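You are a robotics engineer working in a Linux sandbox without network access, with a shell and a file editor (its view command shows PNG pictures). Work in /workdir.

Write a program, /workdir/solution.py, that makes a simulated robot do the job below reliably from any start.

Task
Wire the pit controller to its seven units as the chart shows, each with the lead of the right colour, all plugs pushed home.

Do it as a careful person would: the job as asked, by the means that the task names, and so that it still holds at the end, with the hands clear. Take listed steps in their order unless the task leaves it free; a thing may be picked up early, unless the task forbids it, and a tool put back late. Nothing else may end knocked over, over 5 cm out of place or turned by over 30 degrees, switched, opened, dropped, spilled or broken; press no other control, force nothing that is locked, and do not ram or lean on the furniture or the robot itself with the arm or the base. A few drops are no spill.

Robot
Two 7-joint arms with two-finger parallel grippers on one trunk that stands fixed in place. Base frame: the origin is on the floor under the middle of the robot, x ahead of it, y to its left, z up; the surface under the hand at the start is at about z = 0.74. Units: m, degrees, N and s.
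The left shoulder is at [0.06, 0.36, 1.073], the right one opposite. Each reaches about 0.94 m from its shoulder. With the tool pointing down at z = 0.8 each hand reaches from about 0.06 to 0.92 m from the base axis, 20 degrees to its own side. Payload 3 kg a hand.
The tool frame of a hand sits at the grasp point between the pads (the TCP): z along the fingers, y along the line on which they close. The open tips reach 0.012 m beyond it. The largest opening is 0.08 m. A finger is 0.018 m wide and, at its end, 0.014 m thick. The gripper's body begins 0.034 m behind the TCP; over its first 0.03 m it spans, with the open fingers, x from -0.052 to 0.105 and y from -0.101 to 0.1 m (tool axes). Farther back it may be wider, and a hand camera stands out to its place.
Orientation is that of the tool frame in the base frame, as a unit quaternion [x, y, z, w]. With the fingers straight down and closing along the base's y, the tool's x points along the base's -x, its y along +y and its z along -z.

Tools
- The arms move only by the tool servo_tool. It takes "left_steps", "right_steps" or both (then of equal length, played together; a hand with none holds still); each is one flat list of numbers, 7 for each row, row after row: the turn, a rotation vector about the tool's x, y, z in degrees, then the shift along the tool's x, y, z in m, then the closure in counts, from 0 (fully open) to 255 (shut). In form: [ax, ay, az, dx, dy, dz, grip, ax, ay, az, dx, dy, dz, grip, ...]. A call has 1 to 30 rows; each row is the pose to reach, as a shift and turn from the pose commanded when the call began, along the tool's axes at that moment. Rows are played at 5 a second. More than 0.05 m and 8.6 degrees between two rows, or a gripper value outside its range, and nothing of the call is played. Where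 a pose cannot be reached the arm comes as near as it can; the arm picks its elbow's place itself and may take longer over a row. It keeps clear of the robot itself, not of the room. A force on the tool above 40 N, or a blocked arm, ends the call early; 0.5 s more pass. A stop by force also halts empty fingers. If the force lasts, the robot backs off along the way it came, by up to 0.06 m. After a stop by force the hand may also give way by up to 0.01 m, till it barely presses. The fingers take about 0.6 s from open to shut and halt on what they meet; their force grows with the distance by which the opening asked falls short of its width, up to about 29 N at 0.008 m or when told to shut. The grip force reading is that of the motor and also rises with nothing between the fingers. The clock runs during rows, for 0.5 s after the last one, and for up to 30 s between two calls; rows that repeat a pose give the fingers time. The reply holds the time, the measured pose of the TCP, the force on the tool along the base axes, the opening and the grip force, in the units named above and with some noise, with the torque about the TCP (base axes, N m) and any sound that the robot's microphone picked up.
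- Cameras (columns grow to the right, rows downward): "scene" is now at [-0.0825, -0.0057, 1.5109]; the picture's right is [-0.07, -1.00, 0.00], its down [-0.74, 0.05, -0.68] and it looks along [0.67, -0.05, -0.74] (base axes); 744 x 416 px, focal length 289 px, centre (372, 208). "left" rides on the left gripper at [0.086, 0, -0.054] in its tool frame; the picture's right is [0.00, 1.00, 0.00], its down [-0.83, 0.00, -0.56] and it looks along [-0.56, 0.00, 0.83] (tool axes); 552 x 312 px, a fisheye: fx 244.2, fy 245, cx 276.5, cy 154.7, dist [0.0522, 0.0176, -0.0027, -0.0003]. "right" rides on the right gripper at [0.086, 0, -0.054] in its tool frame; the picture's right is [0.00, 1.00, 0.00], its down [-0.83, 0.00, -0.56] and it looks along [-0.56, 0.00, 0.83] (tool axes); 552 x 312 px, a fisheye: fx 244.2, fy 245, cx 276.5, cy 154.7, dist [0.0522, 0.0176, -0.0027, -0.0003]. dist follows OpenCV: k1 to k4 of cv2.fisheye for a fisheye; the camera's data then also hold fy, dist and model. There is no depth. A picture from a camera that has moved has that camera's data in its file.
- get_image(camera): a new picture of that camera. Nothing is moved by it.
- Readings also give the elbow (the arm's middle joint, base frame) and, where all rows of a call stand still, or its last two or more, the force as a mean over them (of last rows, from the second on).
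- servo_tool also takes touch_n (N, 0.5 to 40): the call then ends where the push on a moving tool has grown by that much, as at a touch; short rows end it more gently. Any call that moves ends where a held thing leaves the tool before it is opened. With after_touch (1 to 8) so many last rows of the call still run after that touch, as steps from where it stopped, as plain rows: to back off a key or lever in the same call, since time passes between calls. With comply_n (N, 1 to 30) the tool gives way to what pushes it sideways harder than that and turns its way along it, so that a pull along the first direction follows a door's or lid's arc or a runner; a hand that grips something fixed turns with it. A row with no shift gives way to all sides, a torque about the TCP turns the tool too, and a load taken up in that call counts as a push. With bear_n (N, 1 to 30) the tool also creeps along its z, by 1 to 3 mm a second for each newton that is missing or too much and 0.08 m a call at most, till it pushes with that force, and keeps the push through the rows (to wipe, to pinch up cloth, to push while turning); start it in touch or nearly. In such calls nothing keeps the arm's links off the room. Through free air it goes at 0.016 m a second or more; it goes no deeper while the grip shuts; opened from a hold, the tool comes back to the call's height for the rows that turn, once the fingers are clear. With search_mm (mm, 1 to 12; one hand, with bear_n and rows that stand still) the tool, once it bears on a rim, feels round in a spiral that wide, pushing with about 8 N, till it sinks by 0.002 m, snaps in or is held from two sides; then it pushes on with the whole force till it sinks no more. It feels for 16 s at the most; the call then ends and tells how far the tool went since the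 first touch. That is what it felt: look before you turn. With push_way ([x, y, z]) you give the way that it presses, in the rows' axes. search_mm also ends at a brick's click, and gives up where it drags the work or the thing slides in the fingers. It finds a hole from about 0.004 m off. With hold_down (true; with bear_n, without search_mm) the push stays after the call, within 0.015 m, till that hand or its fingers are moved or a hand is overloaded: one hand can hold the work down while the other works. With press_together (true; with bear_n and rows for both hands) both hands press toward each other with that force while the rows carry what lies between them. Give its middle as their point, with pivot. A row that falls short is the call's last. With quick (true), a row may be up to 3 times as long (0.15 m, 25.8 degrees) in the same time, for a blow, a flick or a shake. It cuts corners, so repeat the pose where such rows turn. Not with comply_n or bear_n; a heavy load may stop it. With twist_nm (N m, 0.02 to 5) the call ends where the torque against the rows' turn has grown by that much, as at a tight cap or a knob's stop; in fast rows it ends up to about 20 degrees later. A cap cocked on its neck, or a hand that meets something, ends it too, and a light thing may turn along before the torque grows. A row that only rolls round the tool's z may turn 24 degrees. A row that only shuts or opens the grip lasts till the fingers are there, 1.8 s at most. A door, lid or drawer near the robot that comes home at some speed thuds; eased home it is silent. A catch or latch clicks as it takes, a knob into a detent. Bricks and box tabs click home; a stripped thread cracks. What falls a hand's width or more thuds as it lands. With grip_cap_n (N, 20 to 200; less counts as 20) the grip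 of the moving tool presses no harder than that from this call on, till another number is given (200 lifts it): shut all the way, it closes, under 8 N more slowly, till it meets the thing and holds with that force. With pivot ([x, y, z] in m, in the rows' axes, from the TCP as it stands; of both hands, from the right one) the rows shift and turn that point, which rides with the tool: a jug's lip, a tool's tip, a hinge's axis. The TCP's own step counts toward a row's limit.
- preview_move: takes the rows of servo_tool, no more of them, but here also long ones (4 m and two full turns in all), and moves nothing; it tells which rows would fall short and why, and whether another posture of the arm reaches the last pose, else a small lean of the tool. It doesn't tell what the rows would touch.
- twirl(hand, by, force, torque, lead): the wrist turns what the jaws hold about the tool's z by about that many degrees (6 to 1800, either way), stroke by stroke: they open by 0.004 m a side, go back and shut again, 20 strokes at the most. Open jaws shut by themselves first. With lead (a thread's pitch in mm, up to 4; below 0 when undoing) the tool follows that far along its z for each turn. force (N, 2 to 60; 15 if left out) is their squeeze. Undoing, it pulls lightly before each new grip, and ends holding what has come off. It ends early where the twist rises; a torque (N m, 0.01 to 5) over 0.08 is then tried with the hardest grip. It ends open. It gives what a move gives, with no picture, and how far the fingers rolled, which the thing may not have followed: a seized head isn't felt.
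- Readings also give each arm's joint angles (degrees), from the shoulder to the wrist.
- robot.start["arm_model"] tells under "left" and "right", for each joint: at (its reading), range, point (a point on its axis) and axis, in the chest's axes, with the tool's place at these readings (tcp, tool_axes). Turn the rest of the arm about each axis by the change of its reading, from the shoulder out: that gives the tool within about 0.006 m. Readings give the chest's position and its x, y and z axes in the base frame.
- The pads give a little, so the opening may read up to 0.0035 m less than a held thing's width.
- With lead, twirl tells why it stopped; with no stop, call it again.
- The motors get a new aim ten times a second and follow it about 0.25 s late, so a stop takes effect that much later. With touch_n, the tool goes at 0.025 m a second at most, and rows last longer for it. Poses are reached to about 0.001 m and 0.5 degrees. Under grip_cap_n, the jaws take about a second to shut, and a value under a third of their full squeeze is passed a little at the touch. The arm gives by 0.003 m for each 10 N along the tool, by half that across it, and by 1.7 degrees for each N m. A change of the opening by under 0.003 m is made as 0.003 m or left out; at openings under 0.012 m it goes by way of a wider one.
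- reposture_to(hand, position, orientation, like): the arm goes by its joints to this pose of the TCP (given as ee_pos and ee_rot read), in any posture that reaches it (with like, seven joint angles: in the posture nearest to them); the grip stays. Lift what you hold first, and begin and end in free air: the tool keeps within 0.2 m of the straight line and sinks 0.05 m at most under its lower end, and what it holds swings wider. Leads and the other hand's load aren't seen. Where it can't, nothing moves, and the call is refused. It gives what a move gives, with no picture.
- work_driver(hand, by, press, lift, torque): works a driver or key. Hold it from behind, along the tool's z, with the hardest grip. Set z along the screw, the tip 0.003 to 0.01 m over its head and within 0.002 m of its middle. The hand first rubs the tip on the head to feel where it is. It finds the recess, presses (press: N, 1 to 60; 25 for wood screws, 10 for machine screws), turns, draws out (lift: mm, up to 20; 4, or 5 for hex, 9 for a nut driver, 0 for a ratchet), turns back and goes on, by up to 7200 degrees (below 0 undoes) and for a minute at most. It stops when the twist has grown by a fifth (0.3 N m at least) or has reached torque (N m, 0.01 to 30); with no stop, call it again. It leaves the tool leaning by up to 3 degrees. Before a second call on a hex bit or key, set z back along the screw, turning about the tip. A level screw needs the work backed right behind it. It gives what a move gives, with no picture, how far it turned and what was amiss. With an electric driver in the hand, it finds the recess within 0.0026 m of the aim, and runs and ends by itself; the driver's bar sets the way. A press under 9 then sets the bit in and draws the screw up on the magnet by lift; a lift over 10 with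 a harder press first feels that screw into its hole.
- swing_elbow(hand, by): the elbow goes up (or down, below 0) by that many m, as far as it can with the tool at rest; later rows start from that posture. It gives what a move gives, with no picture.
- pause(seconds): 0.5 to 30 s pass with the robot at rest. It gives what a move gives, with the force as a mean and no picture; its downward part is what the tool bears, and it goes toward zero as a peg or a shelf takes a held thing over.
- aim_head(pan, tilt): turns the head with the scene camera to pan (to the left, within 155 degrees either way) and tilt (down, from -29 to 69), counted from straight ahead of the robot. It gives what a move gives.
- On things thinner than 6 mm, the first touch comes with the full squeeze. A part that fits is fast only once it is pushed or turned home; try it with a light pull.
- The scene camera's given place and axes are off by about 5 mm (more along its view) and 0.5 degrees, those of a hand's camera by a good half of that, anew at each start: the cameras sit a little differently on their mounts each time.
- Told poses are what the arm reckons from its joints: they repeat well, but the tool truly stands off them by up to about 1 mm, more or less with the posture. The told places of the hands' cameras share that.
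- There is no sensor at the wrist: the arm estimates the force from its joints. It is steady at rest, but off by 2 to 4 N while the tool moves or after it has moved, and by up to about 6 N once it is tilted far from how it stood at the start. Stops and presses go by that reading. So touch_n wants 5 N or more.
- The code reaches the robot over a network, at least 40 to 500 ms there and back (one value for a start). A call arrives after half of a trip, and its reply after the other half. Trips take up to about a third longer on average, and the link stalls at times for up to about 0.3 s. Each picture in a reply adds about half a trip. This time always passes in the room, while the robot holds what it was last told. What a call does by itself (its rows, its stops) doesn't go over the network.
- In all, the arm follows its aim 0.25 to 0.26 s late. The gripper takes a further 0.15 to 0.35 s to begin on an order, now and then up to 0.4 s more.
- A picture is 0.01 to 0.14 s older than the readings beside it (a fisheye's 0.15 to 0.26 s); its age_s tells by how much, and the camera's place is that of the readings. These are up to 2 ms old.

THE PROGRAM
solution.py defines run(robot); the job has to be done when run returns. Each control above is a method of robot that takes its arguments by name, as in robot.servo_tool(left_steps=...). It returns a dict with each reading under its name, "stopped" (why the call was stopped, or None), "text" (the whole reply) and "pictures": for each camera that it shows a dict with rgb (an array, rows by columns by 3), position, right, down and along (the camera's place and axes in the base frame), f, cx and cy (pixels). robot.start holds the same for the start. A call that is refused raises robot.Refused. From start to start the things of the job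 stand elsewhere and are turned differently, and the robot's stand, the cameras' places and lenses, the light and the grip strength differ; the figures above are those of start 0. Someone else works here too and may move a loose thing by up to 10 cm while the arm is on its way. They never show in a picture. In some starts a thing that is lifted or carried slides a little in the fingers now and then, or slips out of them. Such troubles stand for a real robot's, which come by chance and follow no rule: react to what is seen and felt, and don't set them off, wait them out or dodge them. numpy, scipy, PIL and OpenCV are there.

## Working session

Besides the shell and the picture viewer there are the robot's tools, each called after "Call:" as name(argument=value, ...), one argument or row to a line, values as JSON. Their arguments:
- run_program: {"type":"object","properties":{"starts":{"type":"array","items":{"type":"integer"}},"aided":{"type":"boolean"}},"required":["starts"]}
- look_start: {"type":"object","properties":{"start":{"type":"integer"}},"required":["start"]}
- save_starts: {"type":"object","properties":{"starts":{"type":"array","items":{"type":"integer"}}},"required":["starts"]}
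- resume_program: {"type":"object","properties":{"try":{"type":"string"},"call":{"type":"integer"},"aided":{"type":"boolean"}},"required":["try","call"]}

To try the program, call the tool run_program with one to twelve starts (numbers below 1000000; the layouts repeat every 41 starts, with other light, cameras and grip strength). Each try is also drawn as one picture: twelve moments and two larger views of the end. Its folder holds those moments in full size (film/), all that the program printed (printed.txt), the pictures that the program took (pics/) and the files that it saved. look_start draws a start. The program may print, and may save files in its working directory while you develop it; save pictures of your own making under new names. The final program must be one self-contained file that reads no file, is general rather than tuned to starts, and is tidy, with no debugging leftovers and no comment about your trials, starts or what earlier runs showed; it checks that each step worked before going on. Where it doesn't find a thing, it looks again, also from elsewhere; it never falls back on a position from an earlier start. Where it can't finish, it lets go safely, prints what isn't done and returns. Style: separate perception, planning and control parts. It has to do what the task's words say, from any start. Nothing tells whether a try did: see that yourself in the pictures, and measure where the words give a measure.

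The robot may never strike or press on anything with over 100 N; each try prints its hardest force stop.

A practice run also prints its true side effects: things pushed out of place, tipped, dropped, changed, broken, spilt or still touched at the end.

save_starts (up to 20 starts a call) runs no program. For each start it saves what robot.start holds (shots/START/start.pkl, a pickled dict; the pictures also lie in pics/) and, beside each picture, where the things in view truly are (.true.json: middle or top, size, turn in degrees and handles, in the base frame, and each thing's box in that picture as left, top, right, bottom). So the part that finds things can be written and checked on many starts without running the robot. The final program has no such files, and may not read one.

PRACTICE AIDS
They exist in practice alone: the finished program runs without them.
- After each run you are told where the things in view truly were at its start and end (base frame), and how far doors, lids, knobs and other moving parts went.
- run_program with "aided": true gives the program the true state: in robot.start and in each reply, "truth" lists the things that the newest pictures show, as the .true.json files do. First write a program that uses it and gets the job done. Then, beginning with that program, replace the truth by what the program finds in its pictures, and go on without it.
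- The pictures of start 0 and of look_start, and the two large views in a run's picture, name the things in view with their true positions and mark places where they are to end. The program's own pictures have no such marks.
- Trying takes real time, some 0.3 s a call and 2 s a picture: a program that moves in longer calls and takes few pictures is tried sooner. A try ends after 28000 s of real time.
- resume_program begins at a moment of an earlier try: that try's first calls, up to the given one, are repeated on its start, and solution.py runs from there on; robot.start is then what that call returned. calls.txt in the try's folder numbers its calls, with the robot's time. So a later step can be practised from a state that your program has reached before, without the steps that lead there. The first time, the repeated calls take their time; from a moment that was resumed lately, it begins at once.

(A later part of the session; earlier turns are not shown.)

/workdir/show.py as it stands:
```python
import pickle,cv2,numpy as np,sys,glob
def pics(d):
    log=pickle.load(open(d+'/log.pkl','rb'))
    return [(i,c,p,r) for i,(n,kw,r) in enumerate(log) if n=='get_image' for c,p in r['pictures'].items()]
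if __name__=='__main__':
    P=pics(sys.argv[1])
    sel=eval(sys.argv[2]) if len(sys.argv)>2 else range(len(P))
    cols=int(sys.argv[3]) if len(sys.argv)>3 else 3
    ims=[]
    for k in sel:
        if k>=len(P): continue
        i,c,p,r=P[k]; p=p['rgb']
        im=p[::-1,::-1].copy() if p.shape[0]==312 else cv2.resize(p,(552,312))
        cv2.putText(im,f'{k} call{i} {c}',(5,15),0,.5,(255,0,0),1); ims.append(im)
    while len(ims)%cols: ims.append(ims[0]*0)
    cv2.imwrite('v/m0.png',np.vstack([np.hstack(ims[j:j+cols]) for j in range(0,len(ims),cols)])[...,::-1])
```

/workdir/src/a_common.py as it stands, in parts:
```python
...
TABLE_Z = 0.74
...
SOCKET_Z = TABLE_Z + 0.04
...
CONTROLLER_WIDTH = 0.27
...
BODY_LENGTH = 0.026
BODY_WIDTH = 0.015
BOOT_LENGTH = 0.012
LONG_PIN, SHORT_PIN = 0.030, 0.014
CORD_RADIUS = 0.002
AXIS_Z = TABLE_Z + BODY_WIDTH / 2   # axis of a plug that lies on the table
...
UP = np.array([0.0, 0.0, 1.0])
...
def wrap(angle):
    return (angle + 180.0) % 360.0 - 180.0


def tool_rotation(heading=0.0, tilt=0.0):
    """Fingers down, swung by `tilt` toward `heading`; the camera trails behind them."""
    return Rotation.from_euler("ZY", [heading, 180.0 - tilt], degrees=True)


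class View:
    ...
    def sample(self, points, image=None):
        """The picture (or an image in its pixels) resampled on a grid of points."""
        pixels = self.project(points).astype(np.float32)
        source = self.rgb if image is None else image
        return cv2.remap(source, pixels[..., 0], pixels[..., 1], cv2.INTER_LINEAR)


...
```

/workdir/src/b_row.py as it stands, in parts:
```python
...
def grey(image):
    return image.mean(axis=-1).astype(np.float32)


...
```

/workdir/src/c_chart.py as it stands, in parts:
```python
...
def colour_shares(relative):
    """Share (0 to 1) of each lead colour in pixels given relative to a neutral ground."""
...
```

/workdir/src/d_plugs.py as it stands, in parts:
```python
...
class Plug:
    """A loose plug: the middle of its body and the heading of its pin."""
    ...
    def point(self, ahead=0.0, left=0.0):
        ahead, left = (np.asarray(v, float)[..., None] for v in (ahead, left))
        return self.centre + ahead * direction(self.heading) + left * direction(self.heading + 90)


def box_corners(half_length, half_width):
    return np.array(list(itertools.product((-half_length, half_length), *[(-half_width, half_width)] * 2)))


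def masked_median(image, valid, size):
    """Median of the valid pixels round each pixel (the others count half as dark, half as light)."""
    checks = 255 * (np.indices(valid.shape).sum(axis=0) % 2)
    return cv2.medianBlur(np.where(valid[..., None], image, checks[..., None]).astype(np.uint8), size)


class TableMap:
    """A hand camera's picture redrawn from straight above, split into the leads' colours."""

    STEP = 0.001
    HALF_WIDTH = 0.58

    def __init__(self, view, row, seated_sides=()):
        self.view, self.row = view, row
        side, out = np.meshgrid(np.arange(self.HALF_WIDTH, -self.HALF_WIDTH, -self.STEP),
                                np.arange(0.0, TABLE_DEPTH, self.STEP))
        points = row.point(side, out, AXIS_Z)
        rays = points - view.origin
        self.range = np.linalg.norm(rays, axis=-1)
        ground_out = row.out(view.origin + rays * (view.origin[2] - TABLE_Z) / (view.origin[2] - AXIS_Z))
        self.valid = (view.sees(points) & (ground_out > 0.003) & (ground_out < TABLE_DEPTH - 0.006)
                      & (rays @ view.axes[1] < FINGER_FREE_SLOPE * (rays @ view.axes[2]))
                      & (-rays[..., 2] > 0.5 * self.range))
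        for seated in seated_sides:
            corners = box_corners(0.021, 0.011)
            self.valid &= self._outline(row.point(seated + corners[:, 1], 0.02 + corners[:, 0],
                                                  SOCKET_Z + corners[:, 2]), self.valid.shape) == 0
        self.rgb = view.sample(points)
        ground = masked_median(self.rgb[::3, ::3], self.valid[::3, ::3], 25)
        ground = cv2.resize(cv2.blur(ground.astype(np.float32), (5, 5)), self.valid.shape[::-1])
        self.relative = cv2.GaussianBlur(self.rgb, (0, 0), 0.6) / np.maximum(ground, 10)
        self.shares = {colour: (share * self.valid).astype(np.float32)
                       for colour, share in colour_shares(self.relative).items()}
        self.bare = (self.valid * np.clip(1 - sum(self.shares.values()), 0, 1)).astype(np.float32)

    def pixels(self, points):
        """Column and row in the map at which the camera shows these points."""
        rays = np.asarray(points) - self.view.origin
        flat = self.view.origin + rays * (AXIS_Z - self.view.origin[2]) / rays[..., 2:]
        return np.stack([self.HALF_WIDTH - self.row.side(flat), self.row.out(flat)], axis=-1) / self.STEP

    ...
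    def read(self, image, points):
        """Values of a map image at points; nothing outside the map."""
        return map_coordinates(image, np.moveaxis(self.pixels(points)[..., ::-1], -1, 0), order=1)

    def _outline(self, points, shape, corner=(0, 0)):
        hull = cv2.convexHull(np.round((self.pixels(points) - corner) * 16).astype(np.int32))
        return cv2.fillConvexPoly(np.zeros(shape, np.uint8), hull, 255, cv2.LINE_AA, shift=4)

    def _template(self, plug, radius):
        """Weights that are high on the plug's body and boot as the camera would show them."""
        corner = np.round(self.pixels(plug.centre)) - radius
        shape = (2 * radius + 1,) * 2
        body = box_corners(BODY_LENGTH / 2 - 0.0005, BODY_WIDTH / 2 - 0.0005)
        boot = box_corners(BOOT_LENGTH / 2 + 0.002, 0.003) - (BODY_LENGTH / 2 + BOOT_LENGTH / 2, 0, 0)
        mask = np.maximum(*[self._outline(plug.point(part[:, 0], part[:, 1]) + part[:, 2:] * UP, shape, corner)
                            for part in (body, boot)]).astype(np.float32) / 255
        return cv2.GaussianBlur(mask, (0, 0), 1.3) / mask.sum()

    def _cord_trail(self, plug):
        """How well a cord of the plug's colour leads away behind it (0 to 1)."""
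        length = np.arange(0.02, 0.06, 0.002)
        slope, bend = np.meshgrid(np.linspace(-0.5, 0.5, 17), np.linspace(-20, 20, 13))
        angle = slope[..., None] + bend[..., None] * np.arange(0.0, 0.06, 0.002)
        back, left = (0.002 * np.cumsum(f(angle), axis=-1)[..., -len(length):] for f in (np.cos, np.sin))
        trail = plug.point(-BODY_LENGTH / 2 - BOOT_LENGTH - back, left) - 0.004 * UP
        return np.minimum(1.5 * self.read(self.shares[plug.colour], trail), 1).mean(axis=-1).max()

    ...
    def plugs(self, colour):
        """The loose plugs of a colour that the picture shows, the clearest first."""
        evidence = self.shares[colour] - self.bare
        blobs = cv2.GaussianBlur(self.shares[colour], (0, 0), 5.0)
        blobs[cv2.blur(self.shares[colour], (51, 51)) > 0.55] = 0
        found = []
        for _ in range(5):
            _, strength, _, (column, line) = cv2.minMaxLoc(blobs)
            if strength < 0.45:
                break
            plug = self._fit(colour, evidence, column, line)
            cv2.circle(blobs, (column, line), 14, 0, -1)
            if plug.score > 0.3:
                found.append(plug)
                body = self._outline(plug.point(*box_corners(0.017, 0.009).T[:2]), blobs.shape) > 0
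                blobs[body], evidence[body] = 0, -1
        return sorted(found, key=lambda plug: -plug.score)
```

View /workdir/v/m0.png

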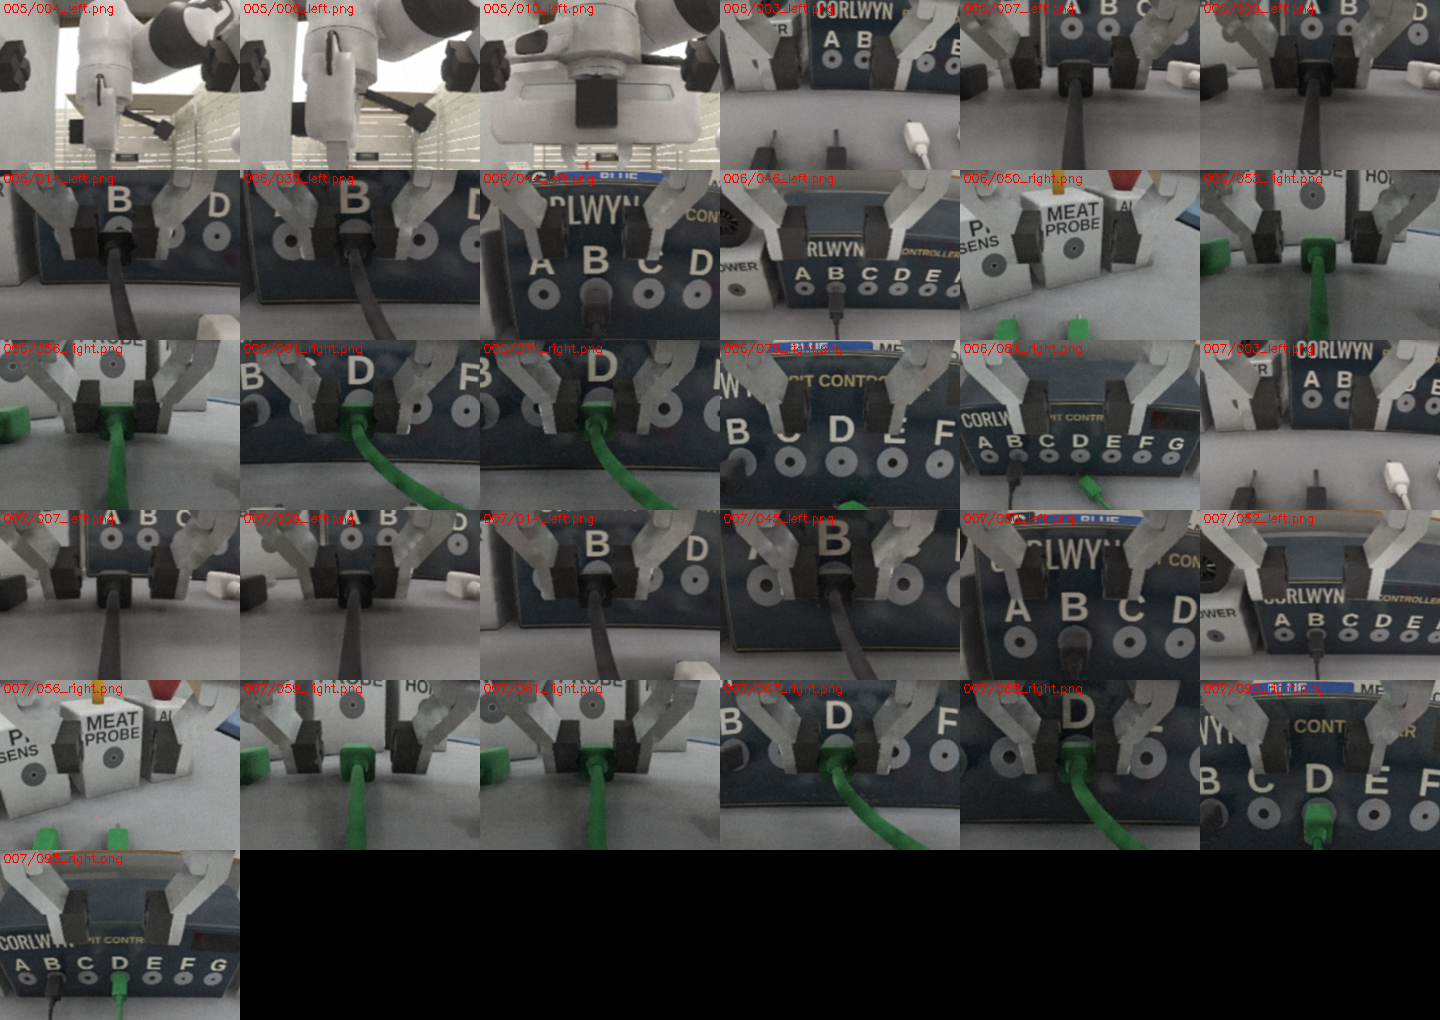

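```bash
cd /workdir && python3 - <<'EOF'
import pickle,numpy as np
from scipy.spatial.transform import Rotation as R
np.set_printoptions(precision=1,suppress=True,linewidth=200)
for d in ('009_start5','009_start26'):
    log=pickle.load(open(f'runs/{d}/log.pkl','rb'))
    aim={h:(np.array(log[0][2][h+'_ee_pos']),R.from_quat(log[0][2][h+'_ee_rot'])) for h in ('left','right')}
    for n,kw,r in log:
        if n!='servo_tool': continue
        h='left' if 'left_steps' in kw else 'right'
        row=np.array(kw[h+'_steps'][-7:]); p,q=aim[h]
        aim[h]=(p+q.apply(row[3:6]),q*R.from_rotvec(row[:3],degrees=True))
        p,q=aim[h]; ax=q.apply([0,0,1]); f=p-.207*ax-np.array([.06,.36 if h=='left' else -.36,1.073]); a=f@ax
        if h=='left': print(d,h,(np.array(r[h+'_ee_pos'])-p)*1000,round(np.degrees((R.from_quat(r[h+'_ee_rot']).inv()*q).magnitude()),2),round(np.hypot(a,np.linalg.norm(f-a*ax)-.088),3),np.array(r[h+'_joint angles']),round(r['time_s'],1),[k for k in r if not k.startswith(('left_','right_')) and k not in ('text','pictures','truth','stopped','time_s','chest position','chest axes','head pan, tilt')])
print(log[0][2]['arm_model']['left'] if 0 else [j['range'] for j in log[0][2]['arm_model']['left']['joints']] if 'joints' in log[0][2]['arm_model']['left'] else log[0][2]['arm_model']['left'].keys())
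print(r['text'][:600])
EOF
```

```text
009_start5 left [-1.   0.4 -0.7] 0.28 0.342 [ -3.8 -29.9 -12.8 151.   -7.2  58.4 -11.3] 2.5 ["left joints allow a turn about the tool's z of"]
009_start5 left [-0.6 -0.6 -0.3] 0.34 0.403 [ 12.4 -19.8  11.3 139.3   8.1  69.7  19.6] 8.2 ["left joints allow a turn about the tool's z of"]
009_start5 left [-0.7 -0.1 -0.2] 0.16 0.273 [ -54.9   15.7   62.9  149.1 -115.    17.1  115.2] 11.7 ["left joints allow a turn about the tool's z of"]
009_start5 left [ 0.5 -0.4 -0.3] 0.21 0.297 [-53.3  21.1  68.8 152.3 -69.3  14.7  43.6] 14.1 ["left joints allow a turn about the tool's z of"]
009_start5 left [-0.4  0.4  0.5] 0.2 0.429 [-31.9  29.5  71.5 132.4 -34.6  47.4  64.2] 16.6 ["left joints allow a turn about the tool's z of"]
009_start5 left [-0.1  0.2 -0.4] 0.23 0.406 [ -0.4  25.3  42.2 130.3 -85.8  33.5 112.1] 18.8 ["left joints allow a turn about the tool's z of"]
009_start5 left [-0.5  0.3  0.6] 0.11 0.436 [ -2.5  26.9  49.6 128.6 -55.6  43.5 118.1] 21.1 ["left joints allow a turn about the tool's z of"]
009_start5 left [-0.1 -1.   0.7] 0.38 0.302 [123.7  68.8 -77.7 155.  -37.8 -29.4 113.8] 24.3 ["left joints allow a turn about the tool's z of"]
009_start5 left [-0.4 -0.5  0.5] 0.12 0.412 [134.9  60.1 -92.1 136.5 -23.3   1.7  91.1] 26.7 ["left joints allow a turn about the tool's z of"]
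009_start5 left [-0.4 -0.2  0.3] 0.43 0.342 [ 121.3   37.5 -141.   149.8   25.7   63.3  -38.2] 31.6 ["left joints allow a turn about the tool's z of"]
009_start26 left [ 0.7  0.3 -0.1] 0.0 0.342 [  2.2 -30.4 -18.4 150.5 -10.7  59.   -8.2] 3.1 ["left joints allow a turn about the tool's z of"]
009_start26 left [-0.3  0.6  0. ] 0.19 0.559 [ 20.3  10.2   3.7 105.3   3.6  73.6  22.5] 9.3 ["left joints allow a turn about the tool's z of"]
009_start26 left [-0.6  0.7  0. ] 0.38 0.442 [ 40.9  27.6 -26.1 129.6 -32.1  -3.5  53. ] 11.5 ["left joints allow a turn about the tool's z of"]
009_start26 left [-0.6  0.6  0.2] 0.22 0.468 [  1.8  26.1  22.8 125.3 -21.9  17.    6.5] 13.6 ["left joints allow a turn about the tool's z of"]
009_start26 left [-1.   0.5  0. ] 0.35 0.596 [ 19.   35.3  19.4  95.2 -10.2  55.9  41.5] 15.8 ["left joints allow a turn about the tool's z of"]
009_start26 left [-0.6  0.5  0.2] 0.31 0.566 [ 41.   39.   -4.6 100.6 -43.3  22.1  76.2] 17.7 ["left joints allow a turn about the tool's z of"]
009_start26 left [-0.8  0.5 -0.7] 0.27 0.594 [ 40.3  38.9   1.6  95.3 -22.4  43.   87.7] 19.6 ["left joints allow a turn about the tool's z of"]
009_start26 left [-0.9  0.2  0. ] 0.34 0.459 [ 94.1  64.5 -70.4 121.2 -54.7 -19.5 119.8] 22.2 ["left joints allow a turn about the tool's z of"]
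009_start26 left [-0.5  0.4  0.2] 0.43 0.564 [ 99.   56.1 -73.3 102.2 -32.    7.5  92.7] 24.4 ["left joints allow a turn about the tool's z of"]
009_start26 left [-0.4  0.2 -0.4] 0.36 0.342 [ 123.7   36.1 -143.2  149.9   23.9   62.6  -36.7] 28.1 ["left joints allow a turn about the tool's z of"]
dict_keys(['at', 'range', 'point', 'axis', 'slides', 'tcp', 'tool_axes'])
time_s: 50.1
left_ee_pos: [0.4196, 0.4711, 1.05]
left_ee_rot: [-0.001, 1.0, -0.002, 0.0]
left_force: [1.7, -1.3, -0.1]
left_moment: [0.1, 0.12, -0.09]
left_gripper_width: 0.0801
left_grip_force: 0.0
left_joint angles: [123.4, 36.2, -142.9, 149.8, 23.8, 62.7, -36.6]
left_elbow: [0.0279, 0.221, 1.367]
right_ee_pos: [0.4208, -0.4697, 1.0501]
right_ee_rot: [0.0, 1.0, 0.0, 0.0]
right_force: [0.5, 1.2, 0.0]
right_moment: [-0.22, -0.1, -0.12]
right_gripper_width: 0.0801
right_grip_force: 0.0
right_joint angles: [112.8, 41.9, -133.6, 148.9, 31.9, 66.5, -43.2]
right_elbow: [0.0498, -0.1809, 1.3462]
rig
```

```bash
cd /workdir && python3 - <<'EOF'
import pickle,numpy as np,json,glob
log=pickle.load(open(f'runs/009_start5/log.pkl','rb'))
m=log[0][2]['arm_model']['left']
for k in m: print(k,np.round(m[k],3).tolist() if k!='slides' else m[k])
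print(log[-1][2]["left joints allow a turn about the tool's z of"] if "left joints allow a turn about the tool's z of" in log[-1][2] else log[-1][2]['text'][-300:])
print({k:v for k,v in log[0][2].items() if k not in('arm_model','pictures','truth','text')})
# near-face statistics
exec(open('src/a_common.py').read())
for n in range(40):
    T=json.load(open(f'shots/{n}/pics/000_scene.true.json'))['things']
    if n==0: print(set(t['name'] for t in T))
EOF
grep -h "preview" runs/*/printed.txt | head -5; grep -rn "preview_move" ex*.py | head
```

```text
at [12.99, 7.85, 6.96, 98.36, -0.98, 73.84, 20.11]
range [[-164.0, 164.0], [-99.0, 99.0], [-164.0, 164.0], [6.0, 174.0], [-164.0, 164.0], [-33.0, 179.0], [-209.0, 119.0]]
point [[0.06, 0.36, 0.0], [0.06, 0.36, 0.0], [0.102, 0.35, 0.313], [0.179, 0.322, 0.302], [0.547, 0.189, 0.274], [0.547, 0.189, 0.274], [0.63, 0.158, 0.167]]
axis [[0.0, 0.0, -1.0], [0.225, 0.974, 0.0], [-0.133, 0.031, -0.991], [0.34, 0.94, -0.016], [-0.902, 0.331, 0.278], [0.344, 0.939, -0.0], [-0.0, 0.0, 1.0]]
slides [False, False, False, False, False, False, False]
tcp [0.63, 0.158, 0.067]
tool_axes [[-1.0, 0.001, -0.0], [0.001, 1.0, -0.0], [0.0, -0.0, -1.0]]
 [122.2, 34.0, -140.3, 146.2, 21.4, 70.3, -27.2]
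right_elbow: [0.0391, -0.2271, 1.3701]
right joints allow a turn about the tool's z of: [180.0, -190.0]
chest position: [-0.0001, 0.0001, 1.073]
chest axes: [[1.0, 0.0, 0.0001], [0.0, 1.0, -0.0002], [-0.0001, 0.0002, 1.0]]
head pan, tilt: [-5.9, 53.3]
{'stopped': None, 'time_s': 0.0, 'left_ee_pos': [0.6299, 0.1581, 1.1403], 'left_ee_rot': [0.001, 1.0, 0.0, 0.0], 'left_force': [0.0, 0.0, 0.0], 'left_moment': [0.0, 0.0, 0.0], 'left_gripper_width': 0.0801, 'left_grip_force': 0.0, 'left_joint angles': [13.0, 7.8, 7.0, 98.4, -1.0, 73.8, 20.1], 'left_elbow': [0.179, 0.3219, 1.375], 'right_ee_pos': [0.5411, -0.2255, 1.1216], 'right_ee_rot': [0.0, 1.0, 0.0, 0.0], 'right_force': [0.0, 0.0, 0.0], 'right_moment': [0.0, 0.0, 0.0], 'right_gripper_width': 0.0801, 'right_grip_force': 0.1, 'right_joint angles': [9.3, -10.3, 5.9, 122.6, 1.1, 67.7, 14.7], 'right_elbow': [0.083, -0.348, 1.399], 'chest position': [-0.0, -0.0001, 1.073], 'chest axes': [[1.0, -0.0002, 0.0], [0.0002, 1.0, 0.0], [0.0, 0.0, 1.0]], 'head pan, tilt': [-5.9, 53.3]}
{'red lead', 'purple lead', 'green plug', 'green lead', 'yellow lead', 'red plug', 'blue lead', 'black lead', 'purple plug', 'black plug', 'yellow plug'}
ex4.py:40:    print(robot.preview_move(right_steps=Rr.rows([(np.array([0.6,0.2,0.757]),tool_rot(0,30),0),(np.array([0.7,0.4,0.757]),tool_rot(0,30),0)])))
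ex4.py:41:    print(robot.preview_move(right_steps=Rr.rows([(np.array([0.4,-0.4,0.757]),tool_rot(0,30),0)])))
```

```bash
cd /workdir && python3 - <<'EOF'
s=open('src/d_plugs.py').read()
a=s.index('def masked_median'); b=s.index('class TableMap')
s=s[:a]+'''def relative_to_ground(rgb, valid):
    """A picture of the table divided by the colour and the local brightness of its bare top."""
    cast = np.median(rgb[::4, ::4][valid[::4, ::4]], axis=0) if valid[::4, ::4].any() else np.ones(3)
    balanced = cv2.GaussianBlur(rgb, (0, 0), 0.6) / np.maximum(cast, 1.0).astype(np.float32)
    small = balanced[::3, ::3]
    plain = valid[::3, ::3] & (np.ptp(small, axis=-1) < 0.2 * grey(small))
    no_vote = 255 * (np.indices(plain.shape).sum(axis=0) % 2)
    level = cv2.medianBlur(np.where(plain, np.clip(128 * grey(small), 0, 255), no_vote).astype(np.uint8), 27)
    level = cv2.resize(cv2.blur(level.astype(np.float32), (5, 5)), valid.shape[::-1]) / 128
    return balanced / np.maximum(level, 0.1)[..., None]


'''+s[b:]
a=s.index('        ground = masked_median'); b=s.index('        self.shares = {')
s=s[:a]+'        self.relative = relative_to_ground(self.rgb, self.valid)\n'+s[b:]
a=s.index('    def _template'); b=s.index('    def _cord_trail')
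s=s[:a]+'''    def _box(self, plug, front, back, half_width, shape, corner=(0, 0), top_only=False):
        """Mask of a square bar along the plug's axis as the camera would show it."""
        bar = box_corners((front - back) / 2, half_width) + ((front + back) / 2, 0, 0)
        heights = abs(bar[:, 2:]) if top_only else bar[:, 2:]
        return self._outline(plug.point(bar[:, 0], bar[:, 1]) + heights * UP, shape, corner) / np.float32(255)

    def _template(self, plug, radius):
        """Weights that are high on a plug's body and boot; a white one stands out only on top."""
        window = dict(shape=(2 * radius + 1,) * 2, corner=np.round(self.pixels(plug.centre)) - radius,
                      top_only=plug.colour == "white")
        half = BODY_LENGTH / 2 - 0.0005
        mask = np.maximum(self._box(plug, half, -half, BODY_WIDTH / 2 - 0.0005, **window),
                          self._box(plug, -half, -half - BOOT_LENGTH - 0.002, 0.003, **window))
        return cv2.GaussianBlur(mask, (0, 0), 1.3) / mask.sum()

'''+s[b:]
s=s.replace('''        evidence = self.shares[colour] - self.bare
''','''        hidden = self.valid - self.bare - self.shares[colour]
        evidence = (self.shares[colour] - self.bare + 0.3 * hidden).astype(np.float32)
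''').replace('if plug.score > 0.3:','if plug.score > 0.35:').replace('strength < 0.45','strength < 0.4')
s=s.replace('''                body = self._outline(plug.point(*box_corners(0.017, 0.009).T[:2]), blobs.shape) > 0
''','''                body = self._box(plug, 0.017, -0.022, 0.008, blobs.shape) > 0
''')
s+='''
    def surroundings(self, plug):
        """What else lies on the table round a plug: (any thing, other plugs, cords across it)."""
        shape, half = self.valid.shape, BODY_LENGTH / 2
        body = self._box(plug, half + 0.003, -half - 0.003, BODY_WIDTH / 2 + 0.003, shape) > 0
        pin = self._box(plug, half + LONG_PIN + 0.003, half, 0.007, shape) > 0
        tail = self._box(plug, -half, -half - 0.05, 0.007, shape) > 0
        things = np.zeros(shape, np.float32)
        for colour, share in self.shares.items():
            if colour == plug.colour:
                share = share * ~(body | tail)
            if colour in ("black", "white"):
                share = cv2.morphologyEx(share * ~pin, cv2.MORPH_OPEN, np.ones((3, 3)))
            things += share
        things = (things > 0.5).astype(np.uint8)
        disc = cv2.getStructuringElement(cv2.MORPH_ELLIPSE, (11, 11))
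        bodies = cv2.dilate(cv2.morphologyEx(things, cv2.MORPH_OPEN, disc), np.ones((3, 3)))
        axis = self._box(plug, half + LONG_PIN, -half - 0.05, 0.003, shape) > 0
        near_crossing = cv2.distanceTransform(1 - things * axis, cv2.DIST_L2, 3) < 22
        return [layer.astype(np.float32) for layer in (things, bodies, things * near_crossing)]


def held_colour(view, points, table):
    """Colour of the plug at these points, judged against the bare table at the points `table`."""
    ground = np.median(view.sample(table).reshape(-1, 3), axis=0)
    relative = np.median(view.sample(points), axis=(0, 1), keepdims=True) / np.maximum(ground, 1.0)
    level = grey(relative).item()
    shares = colour_shares(relative / max(level, 0.05))
    tint = max(TINTS, key=lambda colour: shares[colour].item())
    if shares[tint].item() > 0.5:
        return tint
    return "black" if level < 0.6 else "white"
'''
open('src/d_plugs.py','w').write(s)
EOF
cat > src/e_plan.py <<'EOF'
# =============================================================================
# Planning
# =============================================================================

SHOULDER = np.array([0.06, 0.36, 1.073])
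CAMERA_IN_TOOL = np.array([0.086, 0.0, -0.054])
STRETCH_RANGE = (0.24, 0.69)        # shoulder to wrist
INSERT_TILT = 30.0                  # keeps the hand off the faces and its camera off the table
CARRY_Z = TABLE_Z + 0.085
TRAVEL_Z = TABLE_Z + 0.17
LANE_OUT = 0.10                     # carried plugs travel this far in front of the faces
CORD_LENGTH = 0.42


def stretch(sign, position, rotation):
    """Distance from the shoulder to the wrist that a pose asks of the arm on that side."""
    axis = rotation.apply(UP)
    flange = position - 0.207 * axis - SHOULDER * (1, sign, 1)
    along = flange @ axis
    return np.hypot(along, np.linalg.norm(flange - along * axis) - 0.088)


def strain(sign, *poses):
    """0 for poses in the middle of an arm's reach, over 1 if one of them is out of it."""
    low, high = STRETCH_RANGE
    return max(abs(2 * (stretch(sign, *pose) - low) / (high - low) - 1) for pose in poses)


def lookout_pose(sign, row, spot, distance=0.25):
    """A pose within reach from which the hand camera looks down on a spot most steeply."""
    side, out = row.side(spot), np.clip(row.out(spot), 0.07, 0.25)
    toward_shoulder = np.sign(row.side(SHOULDER * (1, sign, 1)) - side)
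    poses = []
    for shift, tilt in ((0, -10), (0, 0), (0.05, 0), (0.05, 10), (0.1, 10), (0.15, 10), (0.25, 10)):
        rotation = tool_rotation(row.heading, tilt)
        sight = tool_rotation(row.heading, tilt + 22).apply(UP)
        camera = row.point(side + toward_shoulder * shift, out, AXIS_Z) - distance * sight
        poses.append((camera - rotation.apply(CAMERA_IN_TOOL), rotation))
    return min(poses, key=lambda pose: max(strain(sign, pose), 0.9))


def hand_points(opening):
    """Points on the outside of the fingers, the hand and its camera, in the tool frame."""
    def grid(xs, ys, zs):
        return np.array(list(itertools.product(xs, ys, zs)))

    fingers = np.outer((-1, 1), opening / 2 + np.array([0.0, 0.007, 0.014])).ravel()
    return np.vstack([grid((-0.009, 0.009), fingers, (0.0125, 0.0, -0.015)),
                      grid((-0.012, 0.012), (-opening / 2 - 0.026, opening / 2 + 0.026), (-0.02,)),
                      grid((-0.028, 0.0, 0.028), np.linspace(-0.101, 0.101, 15), (-0.034,)),
                      grid((-0.032, 0.032), (-0.101, 0.101), (-0.06, -0.1)),
                      grid((-0.052,), (-0.02, 0.02), (-0.0445, -0.08)),
                      grid((0.075, 0.092, 0.105), (-0.013, 0.013), (-0.05,))])


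def hand_is_free(row, seated_sides, position, rotation, opening):
    """Whether the hand can come down to a pose without meeting the faces or a seated plug."""
    points = position + rotation.apply(hand_points(opening))
    out = row.out(points)
    low = row.side(points[(out < BODY_LENGTH + BOOT_LENGTH + 0.003) & (points[:, 2] < SOCKET_Z + 0.012)])
    return out.min() > 0.004 and not any((abs(low - side) < 0.011).any() for side in seated_sides)


@dataclass
class Grasp:
    """A way to take a plug: `depth` behind its body's front, the tool turned by `turn` against it."""

    plug: Plug
    depth: float
    turn: float
    tilt: float
    opening: float
    clearance: float        # of the fingertips over the table
    cost: float = 0.0

    @property
    def rise(self):
        """Height of the TCP over the plug's axis."""
        tilt = np.radians(self.tilt)
        return TABLE_Z + self.clearance + 0.0125 * np.cos(tilt) + 0.009 * np.sin(tilt) - AXIS_Z

    @property
    def pose(self):
        return (self.plug.point(BODY_LENGTH / 2 - self.depth) + self.rise * UP,
                tool_rotation(self.plug.heading + self.turn, self.tilt))

    def carrying(self, plug):
        """The pose that brings the held plug, squared up by the fingers, to this place."""
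        return (plug.point(BODY_LENGTH / 2 - self.depth) + self.rise * UP,
                tool_rotation(plug.heading + 180 * (abs(self.turn) > 90), self.tilt))

    def inserting(self, row, side, gap):
        """The pose that holds the plug's body `gap` in front of a socket."""
        return self.carrying(Plug(self.plug.colour, row.point(side, gap + BODY_LENGTH / 2), row.heading))


def crowding(table, layers, grasp):
    """How much the fingers and the camera of a grasp would come down on other things."""
    position, _ = grasp.pose
    frame = Plug("", np.r_[position[:2], AXIS_Z], grasp.plug.heading + grasp.turn)
    reach = grasp.opening / 2 + 0.015
    fingers = frame.point(*np.meshgrid(np.arange(-0.010, 0.0101 + grasp.tilt / 6000, 0.002),
                                       np.arange(-reach, reach, 0.002)))
    things, bodies, across = (4 * table.read(layer, fingers).sum() for layer in layers)
    cost = things / (400 if grasp.clearance > 2 * CORD_RADIUS else 100) + bodies / 20 + across / 50
    if grasp.tilt > 25:
        camera = frame.point(*np.meshgrid(np.arange(-0.116, -0.096, 0.002), np.arange(-0.014, 0.0141, 0.002)))
        cost += 4 * table.read(layers[1], camera).sum() / 150
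    return cost


def rank_grasps(table, seated_sides, grasps):
    """The grasps that have room, the cheapest first."""
    layers = table.surroundings(grasps[0].plug)
    grasps = [grasp for grasp in grasps if hand_is_free(table.row, seated_sides, *grasp.pose, grasp.opening)]
    for grasp in grasps:
        grasp.cost += crowding(table, layers, grasp)
    return sorted(grasps, key=lambda grasp: grasp.cost)


def inserting_grasps(plug, side):
    """Grasps by the rear of the body, which leave room to push the plug home at this socket."""
    depths = (0.026, 0.028) if abs(side) < CONTROLLER_WIDTH / 2 else (0.026, 0.028, 0.023, 0.020)
    jaws = [(0, 0.030, 0.0), (0, 0.022, 0.25)]
    jaws += [(way * turn, 0.030 + turn / 2500, turn / 25) for turn in (10, 20) for way in (-1, 1)]
    return [Grasp(plug, depth, turn, INSERT_TILT, opening, 0.0045, cost + 50 * abs(depth - 0.026))
            for depth in depths for turn, opening, cost in jaws]


def shifting_grasps(plug, failed_depths):
    """Grasps anywhere from the body to the cord that are good enough to move the plug."""
    grasps = []
    for depth, turn, (tilt, flip) in itertools.product(
            (0.006, 0.013, 0.020, 0.026, 0.034, 0.046, 0.058, 0.070), (0, -15, 15, -30, 30),
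            ((INSERT_TILT, 0), (0, 0), (0, 180))):
        on_cord = depth > BODY_LENGTH + BOOT_LENGTH
        heading = wrap(plug.heading + turn + flip)
        if abs(heading) > 110 or (on_cord and tilt):
            continue
        cost = (0.5 * (depth > BODY_LENGTH) + 0.7 * on_cord + abs(turn) / 40 + abs(heading) / 200
                + 0.2 * (tilt == 0) + 2 * sum(abs(depth - failed) < 0.01 for failed in failed_depths))
        opening = (0.020 if on_cord else 0.028) + abs(turn) / 2500
        grasps.append(Grasp(plug, depth, turn + flip, tilt, opening, 0.001 if on_cord else 0.0045, cost))
    return grasps


def free_places(table, plug, goal_side):
    """Places on bare table for a plug that points at the row, those nearest the goal first."""
    row = table.row
    taken = 1 - table.bare
    own = np.linalg.norm(np.indices(taken.shape).T - table.pixels(plug.centre)[::-1], axis=-1).T < 45
    taken -= table.shares[plug.colour] * np.where(own, 1.0, 0.7)
    footprint = np.meshgrid(np.arange(-0.034, 0.046, 0.004), np.arange(-0.032, 0.0321, 0.002))
    costs = []
    for side, out in itertools.product(np.arange(-0.5, 0.501, 0.0125), np.arange(0.08, 0.22, 0.02)):
        place = Plug(plug.colour, row.point(side, out, AXIS_Z), row.heading)
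        cover = table.read(taken, place.point(*footprint)).mean()
        costs.append((25 * max(cover - 0.01, 0) + 4 * abs(side - goal_side) + 4 * abs(out - 0.13), place))
    return [place for _, place in sorted(costs, key=lambda pair: pair[0])]


def nearest_pair(row, plugs, sides):
    """The plug and the socket that are closest together."""
    return min(itertools.product(plugs, sides),
               key=lambda pair: np.linalg.norm(pair[0].centre - row.point(pair[1])))


def wiring_order(row, sockets, plugs):
    """The order of the leads in which wired cords come to lie on the fewest loose plugs."""
    def harm(wired, loose):
        low, high = sorted(sockets[wired])
        loop = BODY_LENGTH + BOOT_LENGTH + 0.45 * np.sqrt(max(CORD_LENGTH ** 2 - (high - low) ** 2, 0))
        total = 0.0
        for plug in plugs[loose]:
            side, out = row.side(plug.centre), row.out(plug.centre)
            if low - 0.025 < side < high + 0.025 and out < loop + 0.04:
                travel = abs(np.mean(sockets[loose]) - side)
                total += 0.1 + travel + 0.4 * (min(abs(side - low), abs(side - high)) < 0.025)
        return total

    harms = {pair: harm(*pair) for pair in itertools.permutations(sockets, 2)}
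    return min(itertools.permutations(sockets),
               key=lambda order: sum(harms[pair] for pair in itertools.combinations(order, 2)))


EOF
echo "" >> src/d_plugs.py; echo "" >> src/d_plugs.py
python3 t4.py start14 "(9,12)" | cut -c1-250 | grep -E "^(14|26|9|0) "
```

```text
0 1  red0.71(-1,-0,-2) red0.66(-1,-1,-4) yel0.78(-0,-1,1) yel0.75(0,-1,0) gre0.60(-2,-1,-12) gre0.59(-2,-1,-12) blu0.72 blu0.67 pur0.48(1,-3,98) bla0.50(-2,1,0) bla0.50(-2,1,-1) whi0.77 whi0.74
0 4  red0.77(0,-0,-2) red0.75(0,-1,-2) yel0.79(1,-1,0) yel0.77(0,-1,-1) gre0.46(-2,-1,-11) blu0.72 blu0.72 bla0.70(-1,0,2) bla0.69(-1,-0,1) whi0.83 whi0.75
0 9  red0.76(0,-1,2) red0.74(0,-1,2) gre0.74(-1,-1,3) gre0.74(0,-0,3) blu0.57 blu0.56 pur0.70(-1,-1,-0) pur0.67(-2,-1,-0) bla0.57(0,-3,-0) bla0.52(-0,-3,-2) whi0.75 whi0.63
0 12  red0.82(-1,-1,0) red0.80(-1,-0,2) gre0.75(-2,0,-4) gre0.73(-2,-0,-3) pur0.77(-0,1,1) pur0.77(-1,2,2) bla0.71(-1,-3,1) bla0.69(-1,-2,1) whi0.81 whi0.74
14 1  red0.72(-2,-0,1) red0.66(-2,0,-1) yel0.82(-1,1,2) yel0.79(-1,1,1) gre0.65(4,-1,171) gre0.60(4,-0,171) blu0.77 blu0.74 pur0.61(-1,-0,-11) bla0.53(-1,2,-0) bla0.51(-2,2,0) whi0.72 whi0.71
14 4  red0.79(-1,-1,2) red0.75(-0,-1,-1) yel0.82(-1,0,2) gre0.78(3,0,172) blu0.77 blu0.76 bla0.63(-0,0,-2) bla0.38(-1,-1,-3) whi0.73 whi0.72
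14 9  red0.81(-0,-1,2) red0.76(-1,-0,1) yel0.44(-1,-1,-1) gre0.72(2,-1,-178) gre0.71(2,-1,-179) blu0.73 blu0.71 pur0.78(0,0,0) pur0.74(1,1,-2) bla0.70(-2,-1,2) bla0.65(-1,-1,2) whi0.77 whi0.76
14 12  red0.79(-0,-1,-0) red0.77(-1,-0,-2) gre0.82(4,-2,175) gre0.80(2,-1,176) blu0.44 pur0.78(-0,2,-6) pur0.76(-0,1,-5) bla0.75(-2,-1,3) bla0.68(-1,-1,2) bla0.43(-118,-223,-21) whi0.76 whi0.71
26 1  red0.75(-1,-0,0) red0.73(-0,-0,-0) yel0.79(-0,1,1) yel0.79(-1,1,1) gre0.50(-1,-1,-14) blu0.81 blu0.80 pur0.70(0,-1,-8) bla0.63(-1,1,-1) bla0.48(-1,-1,-3) whi0.83 whi0.76
26 4  red0.79(-1,-1,0) red0.78(-1,-1,-0) yel0.80(-0,1,-0) yel0.79(-1,1,-0) gre0.38(2,-6,76) blu0.77 blu0.75 bla0.68(-0,-0,2) bla0.63(-1,-2,1) whi0.78 whi0.76
26 9  red0.76(1,0,2) red0.76(1,0,2) yel0.77(1,2,4) gre0.46(1,-1,-0) gre0.37(0,-1,-2) blu0.68 blu0.68 pur0.79(1,1,2) pur0.76(-0,1,-2) bla0.57(1,-1,-2) bla0.41(2,-1,-4) whi0.73 whi0.69
26 12  red0.80(0,1,2) red0.77(1,1,-0) gre0.66(1,1,-2) gre0.51(-0,3,4) blu0.66 pur0.80(-1,3,-4) pur0.79(-1,2,-5) bla0.66(0,-0,0) bla0.40(0,-1,-1) whi0.78 whi0.71
9 1  red0.68(-1,1,-2) red0.60(-0,-1,-3) yel0.82(-2,0,1) yel0.80(-1,0,1) gre0.64(-1,1,-5) gre0.59(-2,1,-13) blu0.78 blu0.74 bla0.61(-1,1,0) bla0.57(-1,1,0) whi0.74 whi0.71
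9 4  red0.73(-2,-1,-0) red0.67(-1,-1,-3) yel0.79(-1,-0,2) yel0.79(-1,0,1) blu0.78 blu0.76 bla0.71(-1,-0,1) bla0.70(-2,-1,-2) whi0.72 whi0.70
9 9  red0.76(-1,-1,1) red0.71(0,-1,0) yel0.79(1,2,2) yel0.65(1,2,-3) gre0.72(0,-0,2) gre0.69(0,-1,-2) blu0.70 blu0.67 pur0.80(0,1,1) pur0.65(-0,-1,-0) bla0.60(1,-1,0) bla0.57(0,-1,1) whi0.73 whi0.73
9 12  red0.79(-0,-1,-1) red0.73(-1,-1,-1) gre0.72(-0,-0,-4) gre0.71(-1,-1,-4) blu0.75 pur0.76(0,0,7) pur0.74(0,1,-2) bla0.71(-0,-2,3) bla0.66(-0,-2,2) whi0.83 whi0.72
```

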